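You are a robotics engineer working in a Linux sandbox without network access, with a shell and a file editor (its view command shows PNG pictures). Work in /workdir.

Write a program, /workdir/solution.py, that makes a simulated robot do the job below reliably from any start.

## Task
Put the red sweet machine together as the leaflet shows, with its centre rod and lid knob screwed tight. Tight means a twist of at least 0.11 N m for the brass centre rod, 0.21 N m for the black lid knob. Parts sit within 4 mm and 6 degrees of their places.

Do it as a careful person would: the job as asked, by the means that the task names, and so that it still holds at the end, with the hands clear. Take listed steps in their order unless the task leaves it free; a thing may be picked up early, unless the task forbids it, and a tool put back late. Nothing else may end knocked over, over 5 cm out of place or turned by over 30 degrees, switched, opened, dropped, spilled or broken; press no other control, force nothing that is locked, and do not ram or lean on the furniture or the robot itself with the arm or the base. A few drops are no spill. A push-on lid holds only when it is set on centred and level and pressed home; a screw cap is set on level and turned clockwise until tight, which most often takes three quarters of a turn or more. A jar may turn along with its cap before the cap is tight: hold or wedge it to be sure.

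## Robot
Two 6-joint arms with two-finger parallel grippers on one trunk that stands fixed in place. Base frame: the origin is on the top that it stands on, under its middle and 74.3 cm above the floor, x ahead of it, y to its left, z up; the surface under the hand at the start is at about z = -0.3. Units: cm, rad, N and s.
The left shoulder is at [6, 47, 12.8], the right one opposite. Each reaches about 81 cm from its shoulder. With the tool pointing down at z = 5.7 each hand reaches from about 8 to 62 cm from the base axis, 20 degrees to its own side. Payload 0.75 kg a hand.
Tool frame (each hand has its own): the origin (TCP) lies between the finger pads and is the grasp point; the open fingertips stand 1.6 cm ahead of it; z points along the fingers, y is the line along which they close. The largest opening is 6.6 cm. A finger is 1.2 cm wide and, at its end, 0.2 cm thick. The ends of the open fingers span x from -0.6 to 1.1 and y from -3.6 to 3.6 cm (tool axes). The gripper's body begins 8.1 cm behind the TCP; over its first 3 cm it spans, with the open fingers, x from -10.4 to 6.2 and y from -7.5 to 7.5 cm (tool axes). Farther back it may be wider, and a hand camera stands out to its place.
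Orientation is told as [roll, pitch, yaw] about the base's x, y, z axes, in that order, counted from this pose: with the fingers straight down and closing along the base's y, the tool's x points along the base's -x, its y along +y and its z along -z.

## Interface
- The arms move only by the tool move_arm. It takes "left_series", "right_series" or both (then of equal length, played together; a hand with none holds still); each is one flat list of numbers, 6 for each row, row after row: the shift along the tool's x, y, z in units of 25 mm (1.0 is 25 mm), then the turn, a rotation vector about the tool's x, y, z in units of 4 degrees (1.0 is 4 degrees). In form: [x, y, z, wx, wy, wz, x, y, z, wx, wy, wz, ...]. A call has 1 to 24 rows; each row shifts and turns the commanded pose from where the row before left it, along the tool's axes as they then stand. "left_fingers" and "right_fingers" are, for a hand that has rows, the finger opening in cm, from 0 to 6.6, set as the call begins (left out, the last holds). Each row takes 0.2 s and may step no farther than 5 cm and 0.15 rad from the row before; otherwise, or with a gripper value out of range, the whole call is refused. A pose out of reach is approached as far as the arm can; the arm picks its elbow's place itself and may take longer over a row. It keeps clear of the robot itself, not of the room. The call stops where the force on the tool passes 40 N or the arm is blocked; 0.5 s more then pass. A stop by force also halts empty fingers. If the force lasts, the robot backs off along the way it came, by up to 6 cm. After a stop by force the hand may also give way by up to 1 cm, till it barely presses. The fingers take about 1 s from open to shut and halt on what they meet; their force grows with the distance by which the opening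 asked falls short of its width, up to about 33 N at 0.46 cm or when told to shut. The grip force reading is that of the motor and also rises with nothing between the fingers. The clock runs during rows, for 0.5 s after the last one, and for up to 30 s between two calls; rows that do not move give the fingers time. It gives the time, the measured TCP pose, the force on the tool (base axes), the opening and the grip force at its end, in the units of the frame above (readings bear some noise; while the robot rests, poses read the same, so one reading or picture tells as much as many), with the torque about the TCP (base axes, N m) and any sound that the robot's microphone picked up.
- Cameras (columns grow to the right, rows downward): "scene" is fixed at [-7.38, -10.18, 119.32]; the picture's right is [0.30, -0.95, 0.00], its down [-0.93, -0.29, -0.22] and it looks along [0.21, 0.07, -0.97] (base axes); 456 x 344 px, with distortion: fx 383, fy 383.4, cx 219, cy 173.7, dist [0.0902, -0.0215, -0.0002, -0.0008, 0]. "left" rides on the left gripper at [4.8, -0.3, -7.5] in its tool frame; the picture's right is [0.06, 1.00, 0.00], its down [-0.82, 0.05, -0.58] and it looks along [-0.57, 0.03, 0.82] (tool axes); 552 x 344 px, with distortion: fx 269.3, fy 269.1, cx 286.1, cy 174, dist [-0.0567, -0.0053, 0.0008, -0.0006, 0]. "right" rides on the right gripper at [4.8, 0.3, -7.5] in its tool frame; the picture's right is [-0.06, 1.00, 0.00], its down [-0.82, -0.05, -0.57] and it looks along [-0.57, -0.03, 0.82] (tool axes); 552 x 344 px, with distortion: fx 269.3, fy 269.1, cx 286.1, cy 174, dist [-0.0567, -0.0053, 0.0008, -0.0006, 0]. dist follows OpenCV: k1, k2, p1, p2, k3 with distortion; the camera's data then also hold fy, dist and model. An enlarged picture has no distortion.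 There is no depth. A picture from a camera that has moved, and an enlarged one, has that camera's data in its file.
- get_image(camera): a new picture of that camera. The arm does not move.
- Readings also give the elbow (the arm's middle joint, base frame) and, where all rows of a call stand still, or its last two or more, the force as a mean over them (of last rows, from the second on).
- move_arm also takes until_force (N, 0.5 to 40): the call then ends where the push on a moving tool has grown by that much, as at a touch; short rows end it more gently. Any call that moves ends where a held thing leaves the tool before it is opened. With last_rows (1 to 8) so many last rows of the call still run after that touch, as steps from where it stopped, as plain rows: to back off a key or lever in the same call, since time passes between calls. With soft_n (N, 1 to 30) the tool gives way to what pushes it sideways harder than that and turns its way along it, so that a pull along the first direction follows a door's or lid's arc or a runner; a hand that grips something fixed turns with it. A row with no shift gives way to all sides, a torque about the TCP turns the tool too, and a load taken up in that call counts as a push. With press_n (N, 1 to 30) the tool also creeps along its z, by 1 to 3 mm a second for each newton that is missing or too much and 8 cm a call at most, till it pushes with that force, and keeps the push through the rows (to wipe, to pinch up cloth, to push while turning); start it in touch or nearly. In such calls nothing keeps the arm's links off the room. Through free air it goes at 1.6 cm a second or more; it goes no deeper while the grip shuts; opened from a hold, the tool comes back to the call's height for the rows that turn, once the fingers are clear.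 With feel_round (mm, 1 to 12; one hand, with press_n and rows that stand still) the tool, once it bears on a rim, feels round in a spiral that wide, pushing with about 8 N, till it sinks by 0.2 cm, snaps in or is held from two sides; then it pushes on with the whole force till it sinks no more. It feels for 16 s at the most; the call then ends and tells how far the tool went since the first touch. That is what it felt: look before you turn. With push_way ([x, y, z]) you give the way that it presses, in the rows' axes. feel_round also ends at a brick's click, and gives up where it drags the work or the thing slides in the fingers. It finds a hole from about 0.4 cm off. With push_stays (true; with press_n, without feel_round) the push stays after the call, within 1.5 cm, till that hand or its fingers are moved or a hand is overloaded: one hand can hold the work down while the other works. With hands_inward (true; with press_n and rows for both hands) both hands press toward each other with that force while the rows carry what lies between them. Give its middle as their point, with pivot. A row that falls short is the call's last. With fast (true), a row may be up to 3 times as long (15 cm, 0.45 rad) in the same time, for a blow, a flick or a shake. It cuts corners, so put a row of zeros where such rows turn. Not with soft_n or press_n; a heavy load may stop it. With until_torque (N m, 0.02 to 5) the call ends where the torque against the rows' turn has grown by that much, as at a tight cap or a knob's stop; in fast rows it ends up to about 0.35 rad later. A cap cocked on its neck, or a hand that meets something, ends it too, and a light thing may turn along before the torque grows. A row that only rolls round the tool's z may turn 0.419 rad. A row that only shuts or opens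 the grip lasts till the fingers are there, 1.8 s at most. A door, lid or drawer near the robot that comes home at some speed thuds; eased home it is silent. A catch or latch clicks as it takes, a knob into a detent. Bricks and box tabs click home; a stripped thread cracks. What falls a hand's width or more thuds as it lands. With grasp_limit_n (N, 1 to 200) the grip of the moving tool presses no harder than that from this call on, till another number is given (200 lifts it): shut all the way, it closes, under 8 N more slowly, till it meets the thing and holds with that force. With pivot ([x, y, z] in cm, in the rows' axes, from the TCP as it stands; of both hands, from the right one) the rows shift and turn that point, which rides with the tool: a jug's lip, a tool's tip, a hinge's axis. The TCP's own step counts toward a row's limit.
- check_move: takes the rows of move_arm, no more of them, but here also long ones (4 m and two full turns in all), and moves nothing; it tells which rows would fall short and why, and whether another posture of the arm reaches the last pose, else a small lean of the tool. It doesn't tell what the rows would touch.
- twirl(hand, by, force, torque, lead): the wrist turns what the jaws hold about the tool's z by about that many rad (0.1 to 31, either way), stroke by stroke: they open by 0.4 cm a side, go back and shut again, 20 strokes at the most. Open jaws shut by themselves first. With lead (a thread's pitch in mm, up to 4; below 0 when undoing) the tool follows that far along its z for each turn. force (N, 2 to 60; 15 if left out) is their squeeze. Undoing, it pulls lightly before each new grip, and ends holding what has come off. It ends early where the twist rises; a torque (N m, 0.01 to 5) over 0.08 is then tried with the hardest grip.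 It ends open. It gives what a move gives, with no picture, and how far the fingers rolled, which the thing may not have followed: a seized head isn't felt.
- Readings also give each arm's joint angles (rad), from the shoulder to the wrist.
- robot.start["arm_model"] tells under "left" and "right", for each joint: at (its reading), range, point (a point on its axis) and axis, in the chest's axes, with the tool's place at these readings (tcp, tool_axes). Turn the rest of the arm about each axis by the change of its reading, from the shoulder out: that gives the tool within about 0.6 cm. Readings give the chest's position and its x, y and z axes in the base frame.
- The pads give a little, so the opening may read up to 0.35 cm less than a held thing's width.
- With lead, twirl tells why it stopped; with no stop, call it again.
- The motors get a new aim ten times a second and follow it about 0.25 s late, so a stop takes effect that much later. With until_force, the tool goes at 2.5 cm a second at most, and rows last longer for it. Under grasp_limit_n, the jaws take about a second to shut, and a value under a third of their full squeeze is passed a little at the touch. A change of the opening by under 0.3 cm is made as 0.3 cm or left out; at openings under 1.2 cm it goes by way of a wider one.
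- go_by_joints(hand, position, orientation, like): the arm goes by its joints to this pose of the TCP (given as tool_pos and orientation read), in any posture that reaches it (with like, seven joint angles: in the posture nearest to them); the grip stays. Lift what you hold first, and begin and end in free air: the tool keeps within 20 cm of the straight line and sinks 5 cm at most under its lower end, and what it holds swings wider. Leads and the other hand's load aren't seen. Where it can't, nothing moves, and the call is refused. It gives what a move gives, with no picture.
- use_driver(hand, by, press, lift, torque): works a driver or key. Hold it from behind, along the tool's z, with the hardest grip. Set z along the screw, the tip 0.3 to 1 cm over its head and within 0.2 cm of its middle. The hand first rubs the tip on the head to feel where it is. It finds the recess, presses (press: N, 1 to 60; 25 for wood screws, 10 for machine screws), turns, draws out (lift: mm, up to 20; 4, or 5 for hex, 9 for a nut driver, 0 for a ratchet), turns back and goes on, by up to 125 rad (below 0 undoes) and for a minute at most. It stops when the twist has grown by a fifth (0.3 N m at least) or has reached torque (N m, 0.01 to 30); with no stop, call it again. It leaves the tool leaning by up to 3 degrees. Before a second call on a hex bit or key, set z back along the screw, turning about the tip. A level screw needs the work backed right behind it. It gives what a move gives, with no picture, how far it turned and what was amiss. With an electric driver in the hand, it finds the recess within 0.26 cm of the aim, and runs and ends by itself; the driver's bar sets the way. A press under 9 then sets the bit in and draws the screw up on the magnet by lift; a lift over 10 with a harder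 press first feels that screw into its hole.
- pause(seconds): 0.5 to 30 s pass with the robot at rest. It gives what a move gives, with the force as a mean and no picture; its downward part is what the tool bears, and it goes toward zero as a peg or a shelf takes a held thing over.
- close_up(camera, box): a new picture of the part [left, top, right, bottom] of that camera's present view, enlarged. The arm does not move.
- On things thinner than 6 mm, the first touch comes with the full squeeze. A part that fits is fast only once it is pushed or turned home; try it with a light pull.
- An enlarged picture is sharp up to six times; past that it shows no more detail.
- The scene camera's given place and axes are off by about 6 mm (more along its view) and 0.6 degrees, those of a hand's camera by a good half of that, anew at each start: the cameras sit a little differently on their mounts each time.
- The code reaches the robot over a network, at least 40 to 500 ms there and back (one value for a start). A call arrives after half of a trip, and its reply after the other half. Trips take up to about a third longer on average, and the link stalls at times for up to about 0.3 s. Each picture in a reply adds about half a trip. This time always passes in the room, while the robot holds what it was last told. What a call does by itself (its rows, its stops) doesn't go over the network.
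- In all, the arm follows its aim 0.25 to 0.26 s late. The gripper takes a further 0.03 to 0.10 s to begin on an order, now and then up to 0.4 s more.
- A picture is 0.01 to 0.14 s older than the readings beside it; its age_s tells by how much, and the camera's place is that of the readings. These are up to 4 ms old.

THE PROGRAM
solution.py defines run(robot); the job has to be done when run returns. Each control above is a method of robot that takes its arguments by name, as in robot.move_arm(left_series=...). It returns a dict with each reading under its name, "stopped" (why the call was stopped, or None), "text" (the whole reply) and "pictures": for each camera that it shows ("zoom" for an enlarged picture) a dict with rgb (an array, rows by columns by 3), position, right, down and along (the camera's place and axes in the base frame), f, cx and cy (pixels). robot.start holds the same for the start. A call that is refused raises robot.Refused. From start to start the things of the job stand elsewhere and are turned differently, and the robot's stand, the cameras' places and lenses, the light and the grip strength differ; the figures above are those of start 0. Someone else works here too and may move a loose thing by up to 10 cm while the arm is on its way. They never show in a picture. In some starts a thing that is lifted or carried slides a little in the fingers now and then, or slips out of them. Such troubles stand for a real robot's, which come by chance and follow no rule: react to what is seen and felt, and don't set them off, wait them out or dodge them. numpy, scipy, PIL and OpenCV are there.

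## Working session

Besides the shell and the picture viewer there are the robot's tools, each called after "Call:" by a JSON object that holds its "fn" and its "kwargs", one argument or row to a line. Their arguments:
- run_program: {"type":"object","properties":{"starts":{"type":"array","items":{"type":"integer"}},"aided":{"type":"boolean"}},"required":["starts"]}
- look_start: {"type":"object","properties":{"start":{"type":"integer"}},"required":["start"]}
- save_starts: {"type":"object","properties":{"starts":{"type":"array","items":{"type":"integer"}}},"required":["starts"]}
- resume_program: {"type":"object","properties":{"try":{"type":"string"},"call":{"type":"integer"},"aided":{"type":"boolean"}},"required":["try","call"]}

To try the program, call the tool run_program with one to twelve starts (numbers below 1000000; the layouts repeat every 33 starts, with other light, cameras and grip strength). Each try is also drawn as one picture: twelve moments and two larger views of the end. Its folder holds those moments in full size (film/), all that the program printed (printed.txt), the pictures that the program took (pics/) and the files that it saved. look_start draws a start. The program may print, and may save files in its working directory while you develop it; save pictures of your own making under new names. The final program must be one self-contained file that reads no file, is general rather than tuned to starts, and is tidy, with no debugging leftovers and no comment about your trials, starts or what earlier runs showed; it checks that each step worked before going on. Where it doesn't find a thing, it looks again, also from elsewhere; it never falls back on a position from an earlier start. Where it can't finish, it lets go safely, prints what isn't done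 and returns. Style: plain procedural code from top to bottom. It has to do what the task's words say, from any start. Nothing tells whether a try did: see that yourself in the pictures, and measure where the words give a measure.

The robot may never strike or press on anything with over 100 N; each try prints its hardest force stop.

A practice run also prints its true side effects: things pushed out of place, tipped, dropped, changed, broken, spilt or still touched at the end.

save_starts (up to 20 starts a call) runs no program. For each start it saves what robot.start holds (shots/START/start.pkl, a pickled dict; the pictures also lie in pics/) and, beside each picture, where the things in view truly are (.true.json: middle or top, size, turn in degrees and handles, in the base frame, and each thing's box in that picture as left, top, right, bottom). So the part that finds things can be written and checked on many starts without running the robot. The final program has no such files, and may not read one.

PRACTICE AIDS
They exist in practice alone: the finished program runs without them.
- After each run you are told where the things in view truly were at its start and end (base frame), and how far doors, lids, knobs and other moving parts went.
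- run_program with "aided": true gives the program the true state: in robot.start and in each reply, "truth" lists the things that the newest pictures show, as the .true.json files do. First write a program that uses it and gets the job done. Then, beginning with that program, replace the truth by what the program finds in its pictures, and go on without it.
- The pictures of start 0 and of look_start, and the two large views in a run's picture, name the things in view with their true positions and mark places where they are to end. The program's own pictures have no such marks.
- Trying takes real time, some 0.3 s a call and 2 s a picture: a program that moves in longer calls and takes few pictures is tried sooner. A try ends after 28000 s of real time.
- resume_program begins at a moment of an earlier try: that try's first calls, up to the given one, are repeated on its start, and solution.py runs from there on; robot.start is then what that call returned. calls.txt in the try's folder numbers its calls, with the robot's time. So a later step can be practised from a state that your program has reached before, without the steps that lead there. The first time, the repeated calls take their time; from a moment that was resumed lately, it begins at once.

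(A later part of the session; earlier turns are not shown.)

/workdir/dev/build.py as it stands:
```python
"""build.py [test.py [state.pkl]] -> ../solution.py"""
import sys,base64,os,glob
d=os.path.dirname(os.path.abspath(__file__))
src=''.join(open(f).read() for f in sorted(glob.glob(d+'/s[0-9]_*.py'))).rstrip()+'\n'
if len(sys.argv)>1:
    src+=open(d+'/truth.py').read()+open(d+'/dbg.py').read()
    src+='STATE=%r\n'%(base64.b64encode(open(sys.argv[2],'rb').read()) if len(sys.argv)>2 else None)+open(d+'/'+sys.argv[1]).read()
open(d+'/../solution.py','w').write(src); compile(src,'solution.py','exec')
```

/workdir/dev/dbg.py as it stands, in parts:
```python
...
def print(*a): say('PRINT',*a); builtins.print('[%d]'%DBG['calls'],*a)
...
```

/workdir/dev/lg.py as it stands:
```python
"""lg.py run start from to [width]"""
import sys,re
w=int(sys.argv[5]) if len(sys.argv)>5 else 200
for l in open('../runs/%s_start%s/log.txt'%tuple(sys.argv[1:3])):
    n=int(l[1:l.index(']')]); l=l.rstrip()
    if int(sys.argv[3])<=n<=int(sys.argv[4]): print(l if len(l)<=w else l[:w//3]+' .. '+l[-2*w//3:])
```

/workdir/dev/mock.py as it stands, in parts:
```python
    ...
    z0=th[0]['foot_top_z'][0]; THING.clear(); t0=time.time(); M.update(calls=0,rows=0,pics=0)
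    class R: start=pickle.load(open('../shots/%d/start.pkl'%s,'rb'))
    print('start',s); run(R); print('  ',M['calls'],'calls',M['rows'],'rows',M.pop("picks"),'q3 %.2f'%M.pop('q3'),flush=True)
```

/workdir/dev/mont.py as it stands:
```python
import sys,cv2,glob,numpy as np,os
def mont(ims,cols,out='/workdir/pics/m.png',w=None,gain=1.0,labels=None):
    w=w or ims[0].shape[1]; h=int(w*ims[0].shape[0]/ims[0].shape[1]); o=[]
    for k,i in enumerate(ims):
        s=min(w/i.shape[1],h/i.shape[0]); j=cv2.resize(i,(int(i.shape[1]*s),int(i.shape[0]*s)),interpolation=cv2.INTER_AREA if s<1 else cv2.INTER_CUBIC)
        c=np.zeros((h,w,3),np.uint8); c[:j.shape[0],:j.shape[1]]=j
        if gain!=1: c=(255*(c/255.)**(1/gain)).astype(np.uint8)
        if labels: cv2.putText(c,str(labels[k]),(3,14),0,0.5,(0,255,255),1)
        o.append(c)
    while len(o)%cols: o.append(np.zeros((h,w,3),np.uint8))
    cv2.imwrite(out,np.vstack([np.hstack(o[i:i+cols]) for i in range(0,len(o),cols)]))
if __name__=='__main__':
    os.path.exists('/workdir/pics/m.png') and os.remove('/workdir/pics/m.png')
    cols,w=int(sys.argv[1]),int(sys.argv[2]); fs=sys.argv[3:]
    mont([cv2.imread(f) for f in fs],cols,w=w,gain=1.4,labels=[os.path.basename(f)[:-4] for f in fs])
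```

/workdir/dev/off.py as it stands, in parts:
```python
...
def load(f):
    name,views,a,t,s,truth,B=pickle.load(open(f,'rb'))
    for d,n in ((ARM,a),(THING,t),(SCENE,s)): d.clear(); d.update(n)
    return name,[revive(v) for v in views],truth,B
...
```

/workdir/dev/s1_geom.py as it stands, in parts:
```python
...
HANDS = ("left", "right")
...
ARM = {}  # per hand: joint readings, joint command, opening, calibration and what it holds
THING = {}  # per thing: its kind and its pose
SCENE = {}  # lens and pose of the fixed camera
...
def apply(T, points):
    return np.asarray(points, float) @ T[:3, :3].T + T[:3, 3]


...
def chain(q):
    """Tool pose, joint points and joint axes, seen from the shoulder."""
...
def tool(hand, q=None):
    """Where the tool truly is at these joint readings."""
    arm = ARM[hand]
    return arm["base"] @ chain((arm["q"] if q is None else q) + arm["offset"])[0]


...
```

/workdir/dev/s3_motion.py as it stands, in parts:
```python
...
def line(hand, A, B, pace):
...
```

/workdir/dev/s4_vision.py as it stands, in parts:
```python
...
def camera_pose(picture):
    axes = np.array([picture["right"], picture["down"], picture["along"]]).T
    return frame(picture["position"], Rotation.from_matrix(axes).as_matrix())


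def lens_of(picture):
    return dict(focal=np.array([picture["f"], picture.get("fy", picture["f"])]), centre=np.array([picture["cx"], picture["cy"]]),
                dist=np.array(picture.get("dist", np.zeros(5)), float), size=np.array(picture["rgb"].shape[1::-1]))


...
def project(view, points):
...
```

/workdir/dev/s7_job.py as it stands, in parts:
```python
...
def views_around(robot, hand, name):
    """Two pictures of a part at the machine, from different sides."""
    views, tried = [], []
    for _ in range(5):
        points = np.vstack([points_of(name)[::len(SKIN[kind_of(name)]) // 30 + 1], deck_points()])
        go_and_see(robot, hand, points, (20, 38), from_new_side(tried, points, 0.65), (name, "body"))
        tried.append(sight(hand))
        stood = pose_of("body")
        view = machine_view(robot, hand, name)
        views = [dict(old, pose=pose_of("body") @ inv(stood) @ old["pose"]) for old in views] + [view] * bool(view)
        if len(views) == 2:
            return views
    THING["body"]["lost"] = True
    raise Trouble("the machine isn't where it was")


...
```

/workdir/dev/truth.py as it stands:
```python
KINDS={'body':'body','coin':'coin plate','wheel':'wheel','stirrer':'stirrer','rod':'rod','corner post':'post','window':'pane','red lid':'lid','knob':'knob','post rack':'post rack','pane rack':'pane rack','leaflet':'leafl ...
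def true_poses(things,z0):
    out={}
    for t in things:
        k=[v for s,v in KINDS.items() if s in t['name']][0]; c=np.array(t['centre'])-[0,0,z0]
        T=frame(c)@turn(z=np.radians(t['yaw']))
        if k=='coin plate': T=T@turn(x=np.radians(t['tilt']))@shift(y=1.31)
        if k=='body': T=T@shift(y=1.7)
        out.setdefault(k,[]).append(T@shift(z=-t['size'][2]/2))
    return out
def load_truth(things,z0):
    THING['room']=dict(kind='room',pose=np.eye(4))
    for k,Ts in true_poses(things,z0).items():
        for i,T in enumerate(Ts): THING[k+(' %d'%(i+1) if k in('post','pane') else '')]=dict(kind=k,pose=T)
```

```bash
cat /tmp/bash_jobs.1000/2a88b200785b/stdout | paste -sd' ' | sed 's/start/\nstart/g; s/  */ /g' | cut -c1-230
```

```text
start 0 772 calls 5766 rows coR16 whR0 stL-8 roR-8 poR16 poR0 poR0 poR0 paL-35 paL35 paL-35 paR-25 paL25 liR8 knR0 q3 2.52 
start 2 774 calls 5609 rows coR-16 whL0 stL0 roR-16 poR8 poR35 poR16 poR0 paL-45 paR-25 paL16 paL0 paL8 liR25 knR16 q3 2.40 
start 4 762 calls 5546 rows coL0 whL0 stL0 roR25 poR16 poR-45 poR35 poR8 paL35 paL25 paL8 paL8 liR35 knL8 q3 2.47 
start 6 758 calls 5394 rows coL45 whL0 stL0 roR-25 poL16 poL16 poL35 poR8 paL-35 paL25 paL0 paL8 liR35 knL0 q3 2.45 
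start 8 787 calls 5641 rows coR-25 coL8 whL0 stL8 roL8 poR-25 poR16 poR-55 poR35 paL35 paL35 paL8 paL8 liR35 knR35 q3 2.63 
start 10 775 calls 5682 rows coL8 whL8 stL0 roL8 poR0 poR0 poR16 poR16 paL-35 paR25 paL8 paL8 paL0 liR16 knR-8 q3 2.61 
start 12 755 calls 5533 rows coL-8 whL0 stL0 roL8 poR-25 poL55 poR45 poR16 paL8 paL8 paL0 paL0 liR45 knR45 q3 2.61 
start 14 784 calls 5784 rows coR-16 coL8 whL0 stL0 roR-25 poR-25 poR8 poL35 poR35 paL-45 paL25 paL8 paL16 liR-35 knL-8 q3 2.54 
start 16 772 calls 5639 rows coR-8 coL0 whL0 stR25 roL25 poL16 poL16 poL35 poR16 paL-35 paL16 paL0 paL8 liR45 knL-35 q3 2.60 
start 18 780 calls 5810 rows coR0 whL0 stR0 roR8 poR8 poR0 poR0 poR16 paL0 paL16 paL16 paL-35 paR25 liR-8 knR-8 q3 2.51 
start 20 762 calls 5577 rows coR-25 whL0 stL0 roR-16 poR8 poR35 poR16 poR0 paL25 paL-55 paL16 paL16 liR16 knL16 q3 2.55 
start 22 771 calls 5692 rows coL0 whL0 stL0 roR8 poR8 poR25 poR0 poR0 paL-45 paL16 paL0 paL8 liR8 knR8 q3 2.53 
start 24 770 calls 5674 rows coR8 whL0 stL-16 roR-8 poR8 poR0 poR0 poR8 paL16 paL25 paL16 paL-35 paR-25 liR0 knL16 q3 2.59 
start 26 749 calls 5449 rows coL-16 whL0 stL0 roL16 poR8 poL25 poR25 poR0 paL-35 paL25 paL8 paL8 liR25 knR-25 q3 2.63 
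start 28 782 calls 5682 rows coR-25 coR8 whL0 stR8 roR16 poR8 poR35 poR25 poR0 paL-35 paL8 paL8 paL0 liR25 knR25 q3 2.62 
start 30 808 calls 5778 rows coR-16 whL8 stL8 roR16 poR35 poR8 poR16 poR0 paL-45 paL25 paL25 paL-35 paR-25 liR16 knR16 q3 2.59 
start 32 778 calls 5689 rows coR55 coL0 whR-25 stL0 roL16 poL8 poL25 poL25 poR8 paL16 paL8 paL0 paL0 liR35 knL-8 q3 2.63 
start 1 770 calls 5647 rows coL-45 whL0 stL0 roL16 poR-55 poL35 poR-35 poR-65 poL0 paL16 paL16 paL0 paL0 liR55 knL0 q3 2.50 
start 3 749 calls 5410 rows coR-8 whR0 stL35 roL35 poR0 poR0 poR0 poR0 paR25 paR-35 paR-35 paR45 liR0 knR0 q3 2.56 
start 5 767 calls 5606 rows coR-35 whR0 stL0 roR0 poR0 poR0 poR8 poR0 paL16 paL16 paL-35 paR25 paL16 liR8 knR0 q3 2.62 
start 7 766 calls 5561 rows coR-45 whR8 stL-16 roR0 poR0 poR0 poR0 poR0 paR45 paL-45 paL35 paL-35 paR-25 liR0 knR0 q3 2.62 
start 9 793 calls 5812 rows coR8 whL0 stL0 roR8 poR0 poR25 poR16 poR0 paL-35 paL-35 paR-25 paL16 paL16 liR16 knR16 q3 2.50 
start 11 765 calls 5561 rows coR0 whL8 stL0 roR16 poR16 poR35 poR25 poR0 paL-55 paL35 paL16 paL16 liR25 knL16 q3 2.63 
start 13 747 calls 5335 rows coL-45 whL0 stL16 roL16 poL8 poL8 poL25 poR0 paL25 paL0 paL0 paL0 liR25 knL0 q3 2.61 
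start 15 744 calls 5207 rows coL-35 whL0 stL0 roL8 poL16 poL35 poL25 poR16 paL25 paL16 paL0 paL0 liR35 knL35 q3 2.38 
start 17 781 calls 5667 rows coR45 coR-8 whL0 stL8 roR-16 poR8 poR35 poR16 poR0 paL-55 paL25 paL16 paL16 liR25 knR25 q3 2.50 
start 19 772 calls 5581 rows coR-35 coL0 whL0 stL0 roL8 poL35 poR16 poR16 poR-45 paL0 paL0 paL0 paL0 liR35 knR35 q3 2.44 
start 21 755 calls 5542 rows coR-8 whL0 stL0 roR-16 poR0 poR25 poR25 poR0 paL25 paL25 paL0 paR25 liR25 knR-25 q3 2.52 
start 23 765 calls 5472 rows coR25 whL0 stL0 roR-16 poR8 poR35 poR16 poR0 paL-45 paL25 paL8 paL8 liR25 knR16 q3 2.43 
start 25 757 calls 5418 rows coR8 whL0 stL0 roL8 poR8 poR35 poR16 poR0 paL-55 paL16 paL8 paL8 liR16 knL8 q3 2.60 
start 27 799 calls 5808 rows coR8 whL8 stL-8 roR-16 poR8 poL35 poR16 poR0 paL35 paL-35 paR-35 paL25 paL25 liR-25 knR25 q3 2.44 
start 29 768 calls 5457 rows coR-35 coL8 whL0 stL0 roL16 poR16 poR8 poR-45 poR35 paL-45 paL25 paL8 paL8 liR35 knR35 q3 2.52 
start 31 755 calls 5478 rows coR8 whL0 stL0 roL8 poR25 poL45 poR35 poR8 paL-35 paL8 paL0 paL0 liR35 knR25 q3 2.49
```

```bash
cd /workdir/dev; python3 build.py e12.py
```

```text
(no output)
```

Call:
{"fn": "run_program", "kwargs": {
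  "starts": [1,3,5,12,15,18,21,24,31,32],
  "aided": true
}}

```text
start 1: the program ran to its end; ended at 1508 s after 660 calls; force stops 0; side effects: none; picture: runs/037_start1/film.png
truly, at the start (base frame, cm): red sweet machine body middle [37.6, 14.9, 5.9], turned 94.0 degrees; grooved corner post middle [37.4, -12.1, 6.1], turned -91.0 degrees; grooved corner post middle [44.1, -12.2, 6.1], turned -91.0 degrees; grooved corner post middle [37.3, -19.1, 6.1], turned -91.0 degrees; grooved corner post middle [44.0, -19.2, 6.1], turned -91.0 degrees; yellow-edged window pane middle [28.8, 38.0, 5.1], turned -115.0 degrees; yellow-edged window pane middle [33.3, 35.9, 5.1], turned -115.0 degrees; yellow-edged window pane middle [38.2, 33.6, 5.1], turned -115.0 degrees; yellow-edged window pane middle [42.8, 31.5, 5.1], turned -115.0 degrees; coin plate middle [28.5, 2.0, 0.5], turned 123.0 degrees; white dispensing wheel middle [15.4, 0.1, 0.3], turned 108.0 degrees; blue stirrer middle [2.4, 16.4, -0.2], turned 95.0 degrees; square red lid middle [34.1, -41.6, 0.5], turned 46.0 degrees; brass centre rod middle [47.7, 0.4, 5.1], turned -82.0 degrees; black lid knob middle [19.5, 13.0, 0.0], turned -146.0 degrees; holed post rack middle [36.9, -15.6, 0.1], turned -91.0 degrees
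truly, at the end (base frame, cm): red sweet machine body middle [37.6, 14.9, 5.9], turned 94.0 degrees; grooved corner post middle [30.4, 19.7, 14.2], turned -86.0 degrees; grooved corner post middle [44.1, -12.2, 6.1], turned -91.0 degrees; grooved corner post middle [18.5, -28.7, -0.1], turned -102.0 degrees; grooved corner post middle [31.1, 9.3, 14.2], turned -86.0 degrees; yellow-edged window pane middle [28.6, 38.1, 5.1], turned -115.0 degrees; yellow-edged window pane middle [30.7, 14.5, 15.0], turned -87.0 degrees; yellow-edged window pane middle [37.6, 33.9, 5.1], turned -115.0 degrees; yellow-edged window pane middle [42.6, 31.6, 5.1], turned -115.0 degrees; coin plate middle [28.5, 2.0, 0.5], turned 123.0 degrees; white dispensing wheel middle [15.4, 0.1, 0.3], turned 108.0 degrees; blue stirrer middle [2.4, 16.4, -0.2], turned 95.0 degrees; square red lid middle [34.1, -41.6, 0.5], turned 46.0 degrees; brass centre rod middle [35.9, 14.8, 18.1], turned -110.0 degrees; black lid knob middle [19.5, 13.0, 0.0], turned -146.0 degrees; slotted pane rack middle [35.6, 34.8, 0.4], turned -115.0 degrees
[182] Trying again: dropped on purpose straight
[292] ok post straight
[307] Trying again: dropped on purpose topple
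[396] ok rod topple
[412] Trying again: dropped on purpose topple
[526] ok post topple
[545] Trying again: dropped on purpose straight
[660] ok pane straight

start 3: the program ran to its end; ended at 7443 s after 2650 calls; force stops 0; side effects: none; picture: runs/037_start3/film.png
truly, at the start (base frame, cm): red sweet machine body middle [23.5, -14.3, 6.5], turned -101.0 degrees; grooved corner post middle [27.8, -32.9, 6.7], turned -84.0 degrees; grooved corner post middle [34.5, -32.3, 6.7], turned -84.0 degrees; grooved corner post middle [28.5, -39.9, 6.7], turned -84.0 degrees; grooved corner post middle [35.2, -39.2, 6.7], turned -84.0 degrees; yellow-edged window pane middle [14.5, 17.3, 5.7], turned -90.0 degrees; yellow-edged window pane middle [19.5, 17.3, 5.7], turned -90.0 degrees; yellow-edged window pane middle [24.9, 17.3, 5.7], turned -90.0 degrees; yellow-edged window pane middle [29.9, 17.3, 5.7], turned -90.0 degrees; coin plate middle [41.1, -10.4, 1.1], turned 69.0 degrees; white dispensing wheel middle [20.6, 1.4, 0.9], turned -84.0 degrees; blue stirrer middle [47.4, 5.8, 0.4], turned 69.0 degrees; square red lid middle [24.8, -56.1, 1.1], turned -116.0 degrees; black lid knob middle [51.6, -33.9, 0.6], turned -25.0 degrees; holed post rack middle [27.6, -36.4, 0.7], turned -84.0 degrees; slotted pane rack middle [22.2, 17.3, 1.0], turned -90.0 degrees
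truly, at the end (base frame, cm): red sweet machine body middle [23.5, -14.3, 6.5], turned -101.0 degrees; grooved corner post middle [27.8, -32.9, 6.7], turned -84.0 degrees; grooved corner post middle [34.5, -32.3, 6.7], turned -84.0 degrees; grooved corner post middle [27.5, -40.0, 6.7], turned -84.0 degrees; grooved corner post middle [32.3, -39.5, 6.8], turned -84.0 degrees; yellow-edged window pane middle [14.5, 17.3, 5.7], turned -90.0 degrees; yellow-edged window pane middle [19.5, 17.3, 5.7], turned -90.0 degrees; yellow-edged window pane middle [24.9, 17.3, 5.7], turned -90.0 degrees; yellow-edged window pane middle [29.9, 17.3, 5.7], turned -90.0 degrees; coin plate middle [41.1, -10.4, 1.1], turned 69.0 degrees; white dispensing wheel middle [20.6, 1.4, 0.9], turned -84.0 degrees; blue stirrer middle [47.4, 5.8, 0.4], turned 69.0 degrees; square red lid middle [24.8, -56.1, 1.1], turned -116.0 degrees; brass centre rod middle [50.0, -16.7, 5.7], turned -71.0 degrees; black lid knob middle [51.6, -33.9, 0.6], turned -25.0 degrees; slotted pane rack middle [22.2, 17.3, 1.0], turned -90.0 degrees
[203] Trying again: dropped on purpose straight
[510] Trying again: the post 3 can't be found
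[823] Trying again: the post 3 can't be found
[1143] Trying again: the post 3 can't be found
[1364] Trying again: the left arm stopped: stopped in row 22 (left hand): the arm was blocked (upper arm on something outside); the commanded pose is now the measured one
[1653] Trying again: the left arm stopped: stopped in row 10 (left hand): the arm was blocked (upper arm on something outside); the commanded pose is now the measured one
[1971] Trying again: the post 4 can't be found
[2313] Trying again: the post 3 can't be found
[2643] Trying again: the post 3 can't be found
[2650] Trying again: the left arm stopped: stopped in row 14 (left hand): the arm was blocked (upper arm on something outside); the commanded pose is now the measured one
[2650] STOPPED the left arm stopped: stopped in row 14 (left hand): the arm was blocked (upper arm on something outside); the commanded pose is now the measured one

start 5: the program ran to its end; ended at 1089 s after 410 calls; force stops 0; side effects: none; picture: runs/037_start5/film.png
truly, at the start (base frame, cm): red sweet machine body middle [16.7, 0.4, 6.2], turned -171.0 degrees; grooved corner post middle [18.9, -14.6, 6.3], turned -87.0 degrees; grooved corner post middle [25.6, -14.3, 6.3], turned -87.0 degrees; grooved corner post middle [19.2, -21.6, 6.3], turned -87.0 degrees; grooved corner post middle [25.9, -21.3, 6.3], turned -87.0 degrees; yellow-edged window pane middle [9.6, 27.4, 5.4], turned -74.0 degrees; yellow-edged window pane middle [14.4, 28.8, 5.4], turned -74.0 degrees; yellow-edged window pane middle [19.6, 30.3, 5.4], turned -74.0 degrees; yellow-edged window pane middle [24.4, 31.7, 5.4], turned -74.0 degrees; coin plate middle [35.4, -18.7, 0.8], turned -83.0 degrees; white dispensing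 wheel middle [41.2, -1.6, 0.5], turned -114.0 degrees; blue stirrer middle [34.6, 17.4, 0.0], turned -78.0 degrees; square red lid middle [42.0, -35.6, 0.7], turned 12.0 degrees; brass centre rod middle [41.6, -11.6, 5.3], turned -58.0 degrees; black lid knob middle [30.1, -39.0, 0.2], turned -1.0 degrees; holed post rack middle [18.6, -18.2, 0.3], turned -87.0 degrees
truly, at the end (base frame, cm): red sweet machine body middle [16.7, 0.4, 6.2], turned -171.0 degrees; grooved corner post middle [18.9, -14.7, 6.3], turned -87.0 degrees; grooved corner post middle [25.6, -14.4, 6.3], turned -87.0 degrees; grooved corner post middle [19.2, -21.7, 6.3], turned -87.0 degrees; grooved corner post middle [12.7, -7.2, 14.4], turned 9.0 degrees; yellow-edged window pane middle [9.6, 27.4, 5.4], turned -74.0 degrees; yellow-edged window pane middle [14.4, 28.8, 5.4], turned -74.0 degrees; yellow-edged window pane middle [19.6, 30.3, 5.4], turned -74.0 degrees; coin plate middle [35.4, -18.7, 0.8], turned -83.0 degrees; white dispensing wheel middle [41.2, -1.6, 0.5], turned -114.0 degrees; blue stirrer middle [34.6, 17.4, 0.0], turned -78.0 degrees; square red lid middle [42.0, -35.6, 0.7], turned 12.0 degrees; brass centre rod middle [27.4, -1.3, 0.8], turned 42.0 degrees; black lid knob middle [30.1, -39.0, 0.2], turned -1.0 degrees; slotted pane rack middle [17.0, 29.5, 0.6], turned -74.0 degrees
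[171] Trying again: dropped on purpose straight
[248] Trying again: the post 1 doesn't go into its seat
[264] Trying again: the post 1 has slid in the fingers
[308] ok post straight
[322] Trying again: dropped on purpose topple
[408] Trying again: no grasp brings a rod to its place
[410] Trying again: no grasp brings a rod to its place
[410] Trying again: no grasp brings a rod to its place
[410] Trying again: no grasp brings a rod to its place
[410] Trying again: no grasp brings a rod to its place
[410] Trying again: no grasp brings a rod to its place
[410] Trying again: no grasp brings a rod to its place
[410] Trying again: no grasp brings a rod to its place
[410] Trying again: no grasp brings a rod to its place
[410] STOPPED no grasp brings a rod to its place

start 12: the program ran to its end; ended at 6698 s after 2469 calls; force stops 0; side effects: none; picture: runs/037_start12/film.png
truly, at the start (base frame, cm): red sweet machine body middle [25.7, 13.4, 6.2], turned -97.0 degrees; grooved corner post middle [34.9, -11.4, 6.4], turned -98.0 degrees; grooved corner post middle [41.6, -12.4, 6.4], turned -98.0 degrees; grooved corner post middle [33.9, -18.3, 6.4], turned -98.0 degrees; grooved corner post middle [40.5, -19.3, 6.4], turned -98.0 degrees; yellow-edged window pane middle [26.1, 33.1, 5.4], turned -104.0 degrees; yellow-edged window pane middle [30.9, 31.8, 5.4], turned -104.0 degrees; yellow-edged window pane middle [36.1, 30.5, 5.4], turned -104.0 degrees; yellow-edged window pane middle [41.0, 29.2, 5.4], turned -104.0 degrees; coin plate middle [6.5, 10.4, 0.8], turned 149.0 degrees; white dispensing wheel middle [43.2, 13.8, 0.6], turned -8.0 degrees; blue stirrer middle [3.1, 26.4, 0.1], turned 110.0 degrees; square red lid middle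 [7.0, -27.7, 0.8], turned 174.0 degrees; brass centre rod middle [31.1, -3.2, 5.4], turned -60.0 degrees; black lid knob middle [35.3, -30.2, 0.3], turned -110.0 degrees; holed post rack middle [33.9, -14.8, 0.4], turned -98.0 degrees
truly, at the end (base frame, cm): red sweet machine body middle [25.7, 13.4, 6.2], turned -97.0 degrees; grooved corner post middle [34.9, -11.4, 6.4], turned -98.0 degrees; grooved corner post middle [41.6, -12.4, 6.4], turned -98.0 degrees; grooved corner post middle [35.9, -17.4, 6.7], turned -94.0 degrees; grooved corner post middle [40.5, -19.3, 6.4], turned -98.0 degrees; yellow-edged window pane middle [26.1, 33.1, 5.4], turned -104.0 degrees; yellow-edged window pane middle [30.9, 31.8, 5.4], turned -104.0 degrees; yellow-edged window pane middle [36.1, 30.5, 5.4], turned -104.0 degrees; yellow-edged window pane middle [41.0, 29.2, 5.4], turned -104.0 degrees; coin plate middle [6.5, 10.4, 0.8], turned 149.0 degrees; white dispensing wheel middle [43.2, 13.8, 0.6], turned -8.0 degrees; blue stirrer middle [3.1, 26.4, 0.1], turned 110.0 degrees; square red lid middle [7.0, -27.7, 0.8], turned 174.0 degrees; brass centre rod middle [31.1, -3.2, 5.4], turned -60.0 degrees; black lid knob middle [35.3, -30.2, 0.3], turned -110.0 degrees; holed post rack middle [33.9, -14.8, 0.4], turned -98.0 degrees
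[189] Trying again: dropped on purpose straight
[425] Trying again: the post 4 can't be found
[681] Trying again: the post 4 can't be found
[940] Trying again: the post 4 can't be found
[1193] Trying again: the post 4 can't be found
[1447] Trying again: the post 4 can't be found
[1705] Trying again: the post 4 can't be found
[1954] Trying again: the post 4 can't be found
[2211] Trying again: the post 4 can't be found
[2469] Trying again: the post 4 can't be found
[2469] STOPPED the post 4 can't be found

start 15: the program ran to its end; ended at 6614 s after 2583 calls; force stops 0; side effects: none; picture: runs/037_start15/film.png
truly, at the start (base frame, cm): red sweet machine body middle [28.7, 10.0, 6.6], turned -88.0 degrees; grooved corner post middle [32.1, -8.2, 6.7], turned -86.0 degrees; grooved corner post middle [38.8, -7.8, 6.7], turned -86.0 degrees; grooved corner post middle [32.6, -15.2, 6.7], turned -86.0 degrees; grooved corner post middle [39.3, -14.7, 6.7], turned -86.0 degrees; yellow-edged window pane middle [30.9, 35.7, 5.8], turned -82.0 degrees; yellow-edged window pane middle [35.8, 36.4, 5.8], turned -82.0 degrees; yellow-edged window pane middle [41.2, 37.2, 5.8], turned -82.0 degrees; yellow-edged window pane middle [46.1, 37.9, 5.8], turned -82.0 degrees; coin plate middle [10.3, -2.8, 1.2], turned -68.0 degrees; white dispensing wheel middle [19.5, 24.5, 0.9], turned -87.0 degrees; blue stirrer middle [10.1, 9.7, 0.4], turned -175.0 degrees; square red lid middle [32.2, -31.2, 1.1], turned -87.0 degrees; brass centre rod middle [45.2, 9.2, 5.7], turned -73.0 degrees; black lid knob middle [44.3, 1.8, 0.6], turned -137.0 degrees; holed post rack middle [31.9, -11.7, 0.7], turned -86.0 degrees
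truly, at the end (base frame, cm): red sweet machine body middle [28.7, 10.0, 6.6], turned -88.0 degrees; grooved corner post middle [30.2, -2.9, 2.3], turned 94.0 degrees; grooved corner post middle [38.8, -7.8, 6.7], turned -86.0 degrees; grooved corner post middle [32.6, -15.2, 6.7], turned -86.0 degrees; grooved corner post middle [39.3, -14.8, 6.7], turned -86.0 degrees; yellow-edged window pane middle [30.9, 35.7, 5.8], turned -82.0 degrees; yellow-edged window pane middle [35.8, 36.4, 5.8], turned -82.0 degrees; yellow-edged window pane middle [41.2, 37.2, 5.8], turned -82.0 degrees; yellow-edged window pane middle [46.1, 37.9, 5.8], turned -82.0 degrees; coin plate middle [10.3, -2.8, 1.2], turned -68.0 degrees; white dispensing wheel middle [19.5, 24.5, 0.9], turned -87.0 degrees; blue stirrer middle [10.1, 9.7, 0.4], turned -175.0 degrees; square red lid middle [32.2, -31.2, 1.1], turned -87.0 degrees; brass centre rod middle [45.2, 9.2, 5.7], turned -73.0 degrees; black lid knob middle [44.3, 1.8, 0.6], turned -137.0 degrees; slotted pane rack middle [38.5, 36.8, 1.0], turned -82.0 degrees
[183] Trying again: dropped on purpose straight
[437] Trying again: the post 4 can't be found
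[704] Trying again: the post 4 can't be found
[975] Trying again: the post 4 can't be found
[1240] Trying again: the post 4 can't be found
[1510] Trying again: the post 4 can't be found
[1786] Trying again: the post 4 can't be found
[2051] Trying again: the post 4 can't be found
[2316] Trying again: the post 4 can't be found
[2583] Trying again: the post 4 can't be found
[2583] STOPPED the post 4 can't be found

start 18: the program ran to its end; ended at 2428 s after 988 calls; force stops 0; side effects: none; picture: runs/037_start18/film.png
truly, at the start (base frame, cm): red sweet machine body middle [20.4, 1.0, 6.6], turned 104.0 degrees; grooved corner post middle [26.6, -26.4, 6.7], turned -93.0 degrees; grooved corner post middle [33.3, -26.7, 6.7], turned -93.0 degrees; grooved corner post middle [26.2, -33.3, 6.7], turned -93.0 degrees; grooved corner post middle [32.9, -33.7, 6.7], turned -93.0 degrees; yellow-edged window pane middle [17.6, 21.0, 5.8], turned -80.0 degrees; yellow-edged window pane middle [22.5, 21.9, 5.8], turned -80.0 degrees; yellow-edged window pane middle [27.9, 22.9, 5.8], turned -80.0 degrees; yellow-edged window pane middle [32.8, 23.8, 5.8], turned -80.0 degrees; coin plate middle [42.1, -36.3, 1.2], turned 91.0 degrees; white dispensing wheel middle [52.8, 18.5, 0.9], turned 165.0 degrees; blue stirrer middle [38.3, -4.6, 0.4], turned 125.0 degrees; square red lid middle [29.9, -55.4, 1.1], turned 175.0 degrees; brass centre rod middle [34.4, -19.3, 5.7], turned -129.0 degrees; black lid knob middle [17.6, -13.2, 0.6], turned -109.0 degrees; holed post rack middle [25.9, -29.8, 0.7], turned -93.0 degrees
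truly, at the end (base frame, cm): red sweet machine body middle [20.4, 1.0, 6.6], turned 104.0 degrees; grooved corner post middle [26.6, -26.3, 6.7], turned -93.0 degrees; grooved corner post middle [12.4, 4.3, 14.8], turned -76.0 degrees; grooved corner post middle [29.0, -23.3, 2.4], turned 87.0 degrees; grooved corner post middle [15.0, -5.7, 14.8], turned -75.0 degrees; yellow-edged window pane middle [17.6, 21.0, 5.8], turned -80.0 degrees; yellow-edged window pane middle [22.5, 21.9, 5.8], turned -80.0 degrees; yellow-edged window pane middle [27.9, 22.9, 5.8], turned -80.0 degrees; yellow-edged window pane middle [13.6, -0.7, 15.7], turned 104.0 degrees; coin plate middle [42.1, -36.3, 1.2], turned 91.0 degrees; white dispensing wheel middle [52.8, 18.5, 0.9], turned 165.0 degrees; blue stirrer middle [38.3, -4.6, 0.4], turned 125.0 degrees; square red lid middle [29.9, -55.4, 1.1], turned 175.0 degrees; brass centre rod middle [18.8, 0.6, 18.8], turned -87.0 degrees; black lid knob middle [17.6, -13.2, 0.6], turned -109.0 degrees; slotted pane rack middle [25.2, 22.4, 1.0], turned -80.0 degrees
[173] Trying again: dropped on purpose straight
[216] Trying again: the post 1 isn't where it was
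[318] ok post straight
[330] Trying again: dropped on purpose topple
[414] ok rod topple
[427] Trying again: dropped on purpose topple
[642] Trying again: the post 4 can't be found
[851] ok post topple
[865] Trying again: dropped on purpose straight
[988] ok pane straight

start 21: the program ran to its end; ended at 1704 s after 675 calls; force stops 0; side effects: none; picture: runs/037_start21/film.png
truly, at the start (base frame, cm): red sweet machine body middle [23.5, 5.2, 6.1], turned -108.0 degrees; grooved corner post middle [36.6, -19.6, 6.2], turned -107.0 degrees; grooved corner post middle [43.0, -21.6, 6.2], turned -107.0 degrees; grooved corner post middle [34.5, -26.3, 6.2], turned -107.0 degrees; grooved corner post middle [40.9, -28.3, 6.2], turned -107.0 degrees; yellow-edged window pane middle [32.4, 30.5, 5.3], turned -115.0 degrees; yellow-edged window pane middle [37.0, 28.4, 5.3], turned -115.0 degrees; coin plate middle [20.0, -18.0, 0.7], turned 101.0 degrees; white dispensing wheel middle [50.5, 24.8, 0.4], turned -28.0 degrees; blue stirrer middle [45.4, 8.6, -0.1], turned 157.0 degrees; square red lid middle [36.1, -42.4, 0.6], turned -176.0 degrees; brass centre rod middle [48.9, -5.1, 5.2], turned -94.0 degrees; black lid knob middle [37.4, -10.3, 0.1], turned -79.0 degrees; holed post rack middle [35.1, -22.8, 0.2], turned -107.0 degrees; sweet machine leaflet middle [64.2, -5.3, 12.5], turned -94.0 degrees; slotted pane rack middle [30.0, 31.7, 0.5], turned -115.0 degrees
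truly, at the end (base frame, cm): red sweet machine body middle [23.5, 5.2, 6.1], turned -108.0 degrees; grooved corner post middle [31.7, 8.0, 14.3], turned -108.0 degrees; grooved corner post middle [31.2, -5.4, 0.0], turned 56.0 degrees; grooved corner post middle [28.5, -1.9, 14.3], turned 161.0 degrees; grooved corner post middle [40.9, -28.3, 6.2], turned -107.0 degrees; yellow-edged window pane middle [22.8, 35.0, 5.3], turned -115.0 degrees; yellow-edged window pane middle [30.1, 3.0, 15.2], turned 72.0 degrees; yellow-edged window pane middle [32.4, 30.6, 5.3], turned -115.0 degrees; yellow-edged window pane middle [37.0, 28.5, 5.3], turned -115.0 degrees; coin plate middle [20.0, -18.0, 0.7], turned 101.0 degrees; white dispensing wheel middle [50.5, 24.8, 0.4], turned -28.0 degrees; blue stirrer middle [45.4, 8.6, -0.1], turned 157.0 degrees; square red lid middle [36.1, -42.4, 0.6], turned -176.0 degrees; brass centre rod middle [25.2, 4.7, 18.2], turned 55.0 degrees; black lid knob middle [37.7, -10.7, 0.1], turned -80.0 degrees; holed post rack middle [35.1, -22.8, 0.2], turned -107.0 degrees
[174] Trying again: dropped on purpose straight
[214] Trying again: the post 1 isn't where it was
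[322] ok post straight
[335] Trying again: dropped on purpose topple
[419] ok rod topple
[431] Trying again: dropped on purpose topple
[541] ok post topple
[555] Trying again: dropped on purpose straight
[675] ok pane straight

start 24: the program ran to its end; ended at 3013 s after 988 calls; force stops 0; side effects: none; picture: runs/037_start24/film.png
truly, at the start (base frame, cm): red sweet machine body middle [20.7, -2.9, 6.5], turned 84.0 degrees; grooved corner post middle [32.0, -15.5, 6.6], turned -88.0 degrees; grooved corner post middle [38.7, -15.3, 6.6], turned -88.0 degrees; grooved corner post middle [32.2, -22.5, 6.6], turned -88.0 degrees; grooved corner post middle [38.9, -22.3, 6.6], turned -88.0 degrees; yellow-edged window pane middle [14.9, 29.2, 5.7], turned -92.0 degrees; yellow-edged window pane middle [19.9, 29.1, 5.7], turned -92.0 degrees; yellow-edged window pane middle [25.3, 28.9, 5.7], turned -92.0 degrees; yellow-edged window pane middle [30.3, 28.7, 5.7], turned -92.0 degrees; coin plate middle [22.1, -35.2, 1.1], turned -130.0 degrees; white dispensing wheel middle [32.9, 14.2, 0.8], turned -101.0 degrees; blue stirrer middle [43.9, -1.4, 0.3], turned 17.0 degrees; square red lid middle [42.2, -36.2, 1.0], turned -43.0 degrees; brass centre rod middle [45.9, -8.6, 5.6], turned -109.0 degrees; black lid knob middle [41.9, 21.6, 0.5], turned 92.0 degrees; holed post rack middle [31.6, -19.0, 0.6], turned -88.0 degrees
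truly, at the end (base frame, cm): red sweet machine body middle [20.7, -2.9, 6.5], turned 84.0 degrees; grooved corner post middle [32.0, -15.5, 6.6], turned -88.0 degrees; grooved corner post middle [14.4, 3.0, 14.7], turned -95.0 degrees; grooved corner post middle [32.2, -22.5, 6.6], turned -88.0 degrees; grooved corner post middle [38.9, -22.3, 6.6], turned -88.0 degrees; yellow-edged window pane middle [14.9, 29.2, 5.7], turned -92.0 degrees; yellow-edged window pane middle [19.9, 29.1, 5.7], turned -92.0 degrees; yellow-edged window pane middle [25.3, 28.9, 5.7], turned -92.0 degrees; yellow-edged window pane middle [30.3, 28.7, 5.7], turned -92.0 degrees; coin plate middle [22.1, -35.2, 1.1], turned -130.0 degrees; white dispensing wheel middle [32.9, 14.2, 0.8], turned -101.0 degrees; blue stirrer middle [43.9, -1.4, 0.3], turned 17.0 degrees; square red lid middle [42.2, -36.2, 1.0], turned -43.0 degrees; brass centre rod middle [38.4, -12.6, 2.6], turned 25.0 degrees; black lid knob middle [41.9, 21.6, 0.5], turned 92.0 degrees; slotted pane rack middle [22.6, 29.0, 0.9], turned -92.0 degrees
[179] Trying again: dropped on purpose straight
[282] ok post straight
[296] Trying again: dropped on purpose topple
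[440] Trying again: the rod can't be found
[604] Trying again: the rod can't be found
[768] Trying again: the rod can't be found
[937] Trying again: the rod can't be found
[987] Trying again: no grasp brings a rod to its place
[988] Trying again: no grasp brings a rod to its place
[988] Trying again: no grasp brings a rod to its place
[988] Trying again: no grasp brings a rod to its place
[988] Trying again: no grasp brings a rod to its place
[988] STOPPED no grasp brings a rod to its place

start 31: the program ran to its end; ended at 1438 s after 640 calls; force stops 0; side effects: none; picture: runs/037_start31/film.png
truly, at the start (base frame, cm): red sweet machine body middle [21.9, 7.8, 6.4], turned -76.0 degrees; grooved corner post middle [30.9, -13.4, 6.6], turned -92.0 degrees; grooved corner post middle [37.6, -13.7, 6.6], turned -92.0 degrees; grooved corner post middle [30.7, -20.4, 6.6], turned -92.0 degrees; grooved corner post middle [37.4, -20.7, 6.6], turned -92.0 degrees; yellow-edged window pane middle [20.1, 30.8, 5.6], turned -63.0 degrees; yellow-edged window pane middle [24.6, 33.0, 5.6], turned -63.0 degrees; yellow-edged window pane middle [29.4, 35.5, 5.6], turned -63.0 degrees; yellow-edged window pane middle [33.9, 37.7, 5.6], turned -63.0 degrees; coin plate middle [13.1, -13.2, 1.0], turned -81.0 degrees; white dispensing wheel middle [0.0, 23.4, 0.8], turned 33.0 degrees; blue stirrer middle [40.1, 9.1, 0.3], turned -53.0 degrees; square red lid middle [46.6, -33.9, 1.0], turned 29.0 degrees; brass centre rod middle [23.3, -5.6, 5.5], turned -70.0 degrees; black lid knob middle [37.4, -3.0, 0.5], turned 126.0 degrees; holed post rack middle [30.3, -16.9, 0.6], turned -92.0 degrees
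truly, at the end (base frame, cm): red sweet machine body middle [21.9, 7.8, 6.4], turned -76.0 degrees; grooved corner post middle [19.3, -14.0, 0.4], turned -51.0 degrees; grooved corner post middle [27.3, 14.5, 14.7], turned -76.0 degrees; grooved corner post middle [29.9, 4.4, 14.7], turned -165.0 degrees; grooved corner post middle [37.4, -20.7, 6.6], turned -92.0 degrees; yellow-edged window pane middle [20.1, 30.8, 5.6], turned -63.0 degrees; yellow-edged window pane middle [24.4, 32.9, 5.6], turned -63.0 degrees; yellow-edged window pane middle [28.6, 9.5, 15.5], turned 104.0 degrees; yellow-edged window pane middle [33.8, 37.7, 5.6], turned -63.0 degrees; coin plate middle [12.9, -13.2, 1.0], turned -82.0 degrees; white dispensing wheel middle [0.0, 23.4, 0.8], turned 33.0 degrees; blue stirrer middle [40.1, 9.1, 0.3], turned -53.0 degrees; square red lid middle [46.6, -33.9, 1.0], turned 29.0 degrees; brass centre rod middle [23.6, 8.2, 18.6], turned -113.0 degrees; black lid knob middle [37.4, -3.0, 0.5], turned 126.0 degrees; sweet machine leaflet middle [58.5, 1.5, 12.8], turned -86.0 degrees
[180] Trying again: dropped on purpose straight
[282] ok post straight
[303] Trying again: dropped on purpose topple
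[381] ok rod topple
[400] Trying again: dropped on purpose topple
[510] ok post topple
[522] Trying again: dropped on purpose straight
[640] ok pane straight

start 32: the program ran to its end; ended at 1435 s after 655 calls; force stops 0; side effects: none; picture: runs/037_start32/film.png
truly, at the start (base frame, cm): red sweet machine body middle [23.6, 10.2, 6.4], turned -89.0 degrees; grooved corner post middle [24.0, -7.2, 6.5], turned -104.0 degrees; grooved corner post middle [30.5, -8.8, 6.5], turned -104.0 degrees; grooved corner post middle [22.3, -14.0, 6.5], turned -104.0 degrees; grooved corner post middle [28.8, -15.6, 6.5], turned -104.0 degrees; yellow-edged window pane middle [19.9, 43.5, 5.6], turned -103.0 degrees; yellow-edged window pane middle [24.7, 42.4, 5.6], turned -103.0 degrees; yellow-edged window pane middle [30.0, 41.1, 5.6], turned -103.0 degrees; yellow-edged window pane middle [34.9, 40.0, 5.6], turned -103.0 degrees; coin plate middle [40.5, -7.3, 1.0], turned -82.0 degrees; blue stirrer middle [38.2, 27.2, 0.2], turned 176.0 degrees; square red lid middle [23.8, -29.4, 0.9], turned -100.0 degrees; brass centre rod middle [37.7, -4.5, 5.5], turned -91.0 degrees; black lid knob middle [41.6, 5.1, 0.4], turned -112.0 degrees; slotted pane rack middle [27.4, 41.8, 0.8], turned -103.0 degrees; holed post rack middle [22.7, -10.5, 0.5], turned -104.0 degrees
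truly, at the end (base frame, cm): red sweet machine body middle [23.6, 10.2, 6.4], turned -89.0 degrees; grooved corner post middle [30.5, 5.1, 14.6], turned -90.0 degrees; grooved corner post middle [39.3, 7.4, 0.3], turned -105.0 degrees; grooved corner post middle [30.4, 15.5, 14.6], turned -89.0 degrees; grooved corner post middle [28.8, -15.6, 6.5], turned -104.0 degrees; yellow-edged window pane middle [19.9, 43.4, 5.6], turned -103.0 degrees; yellow-edged window pane middle [24.8, 42.3, 5.6], turned -103.0 degrees; yellow-edged window pane middle [30.2, 41.1, 5.6], turned -103.0 degrees; yellow-edged window pane middle [30.5, 10.4, 15.5], turned 91.0 degrees; coin plate middle [40.5, -7.3, 1.0], turned -82.0 degrees; blue stirrer middle [38.2, 27.2, 0.2], turned 176.0 degrees; square red lid middle [23.8, -29.4, 0.9], turned -100.0 degrees; brass centre rod middle [25.3, 10.2, 18.6], turned -146.0 degrees; black lid knob middle [41.6, 5.1, 0.4], turned -112.0 degrees; holed post rack middle [22.7, -10.5, 0.5], turned -104.0 degrees; sweet machine leaflet middle [58.2, 4.8, 12.8], turned -98.0 degrees
[187] Trying again: dropped on purpose straight
[301] ok post straight
[322] Trying again: dropped on purpose topple
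[396] ok rod topple
[408] Trying again: dropped on purpose topple
[523] ok post topple
[535] Trying again: dropped on purpose straight
[655] ok pane straight
```

```bash
cd /workdir/dev; cat > a.py <<'E'
exec(open('off.py').read())
np.set_printoptions(precision=2)
a,t,s,si,c=pickle.load(open(sorted(glob.glob('../runs/037_start3/state_*.pkl'))[0],'rb')); ARM.update(a); THING.update(t); SCENE.update(s)
M=np.loadtxt('../runs/037_start3/motion.txt')
for n in (1364,1653,2650):
  for m in M[(M[:,0]>n-4)&(M[:,0]<n+4)]:
    h=HANDS[int(m[1])]
    print(int(m[0]),h[0],'from',m[16:22],'to',m[10:16],'elbow0',apply(ARM[h]['base'],chain(m[16:22])[1][2]),tool(h,m[16:22])[:3,3])
  print()
E
python3 a.py; python3 lg.py 037 3 1350 1366 200
```

```text
1362 l from [-1.6  -0.09  1.39  0.23  1.57  2.66] to [-0.05  0.24  1.21  0.09  1.68  1.76] elbow0 [ 6.08 43.75 43.56] [10.63  9.73 33.28]
1366 l from [-1.52 -0.79  2.28  0.2   1.8   0.37] to [-0.   -0.55  1.55  0.    1.95  0.  ] elbow0 [ 5.29 64.03 38.42] [11.69 37.49 22.02]
1367 r from [-0.01 -0.55  1.55  0.    1.95 -0.01] to [ 1.02 -0.42  1.96  0.04  1.41  0.57] elbow0 [ -4.62 -46.83  41.81] [ 24.93 -46.86  38.54]

1651 r from [ 1.09 -0.7   2.24  0.34  1.66 -1.74] to [ 0.   -0.55  1.55 -0.    1.95  0.  ] elbow0 [ -0.76 -59.97  39.91] [  6.8  -30.77  22.13]
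1655 l from [-1.11 -0.83  2.27  0.22  1.56 -0.46] to [-0.   -0.55  1.55 -0.    1.94  0.01] elbow0 [-1.9  63.01 37.87] [17.57 36.75 22.67]
1656 r from [ 0.   -0.55  1.55 -0.    1.95  0.  ] to [ 0.75 -0.13  1.7   0.12  1.42 -1.83] elbow0 [ -4.58 -46.93  41.82] [ 24.96 -46.74  38.59]

2648 l from [-0.84  0.3   0.9  -0.49  1.83 -1.94] to [-0.15 -0.33  1.62 -0.03  1.68  2.51] elbow0 [15.86 35.94 39.95] [29.13  8.63 32.44]

[1350]   confirm post 4 False po:0.14/20 po:0.21/30 po:0.23/33 po:0.25/39 po:0.25/38 po:0.28/45 po:0.21/32 po:0.28/42 po:0.26/39 off 13.10
[1364] STOP stopped in row 22 (left hand): the arm was blocked (upper arm on something outside); the commanded pose is now the measured one
[1364] PRINT Trying again: the left arm stopped: stopped in row 22 (left hand): the arm was blocked (upper arm on something outside); the commanded pose is now the measured one
```

View /workdir/runs/037_start3/film.png

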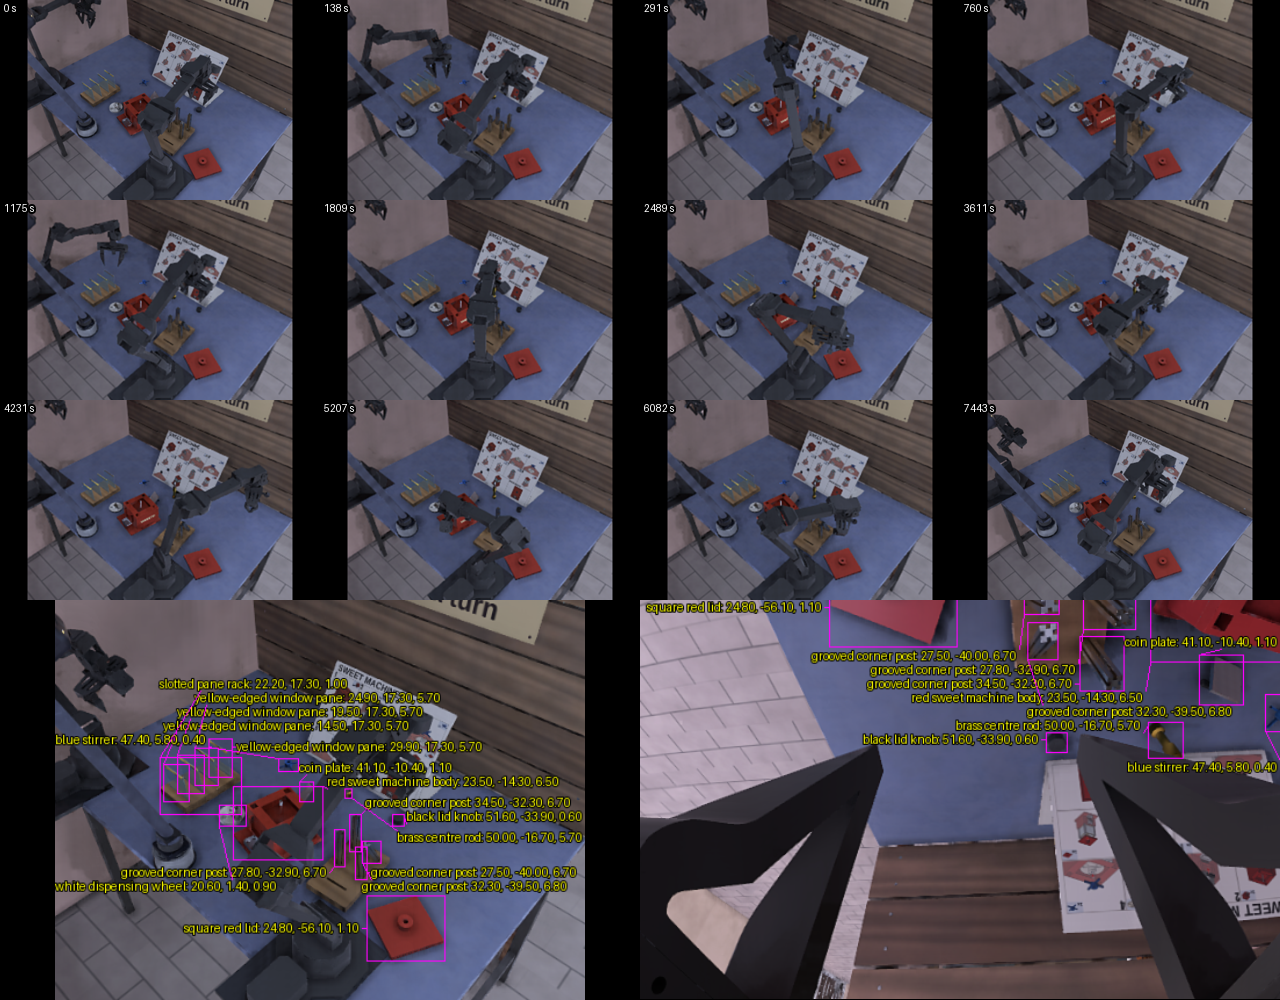

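```bash
cd /workdir/dev; cat > a.py <<'E'
exec(open('off.py').read())
ims=[]
for s in range(33):
    st=pickle.load(open('../shots/%d/start.pkl'%s,'rb')); p=st['pictures']['scene']
    v=dict(lens_of(p),pose=camera_pose(p))
    xs,ys=np.meshgrid(np.arange(85,-25,-0.8),np.arange(100,-100,-0.8),indexing='ij')
    px=project(v,np.stack([xs,ys,0*xs],-1)).astype(np.float32)
    im=cv2.remap(p['rgb'][...,::-1].copy(),px[...,0],px[...,1],cv2.INTER_LINEAR)
    for y in (60,70,-60,-70): cv2.line(im,(int((100-y)/.8),0),(int((100-y)/.8),20),(0,255,255),1); cv2.line(im,(int((100-y)/.8),118),(int((100-y)/.8),138),(0,255,255),1)
    cv2.putText(im,str(s),(110,132),0,.5,(0,255,0),1); ims.append(im)
ims+=[0*ims[0]]*3
cv2.imwrite('../pics/m.png',np.vstack([np.hstack(ims[i:i+6]) for i in range(0,36,6)]))
E
rm -f ../pics/m.png; python3 a.py
```

```text
(no output)
```

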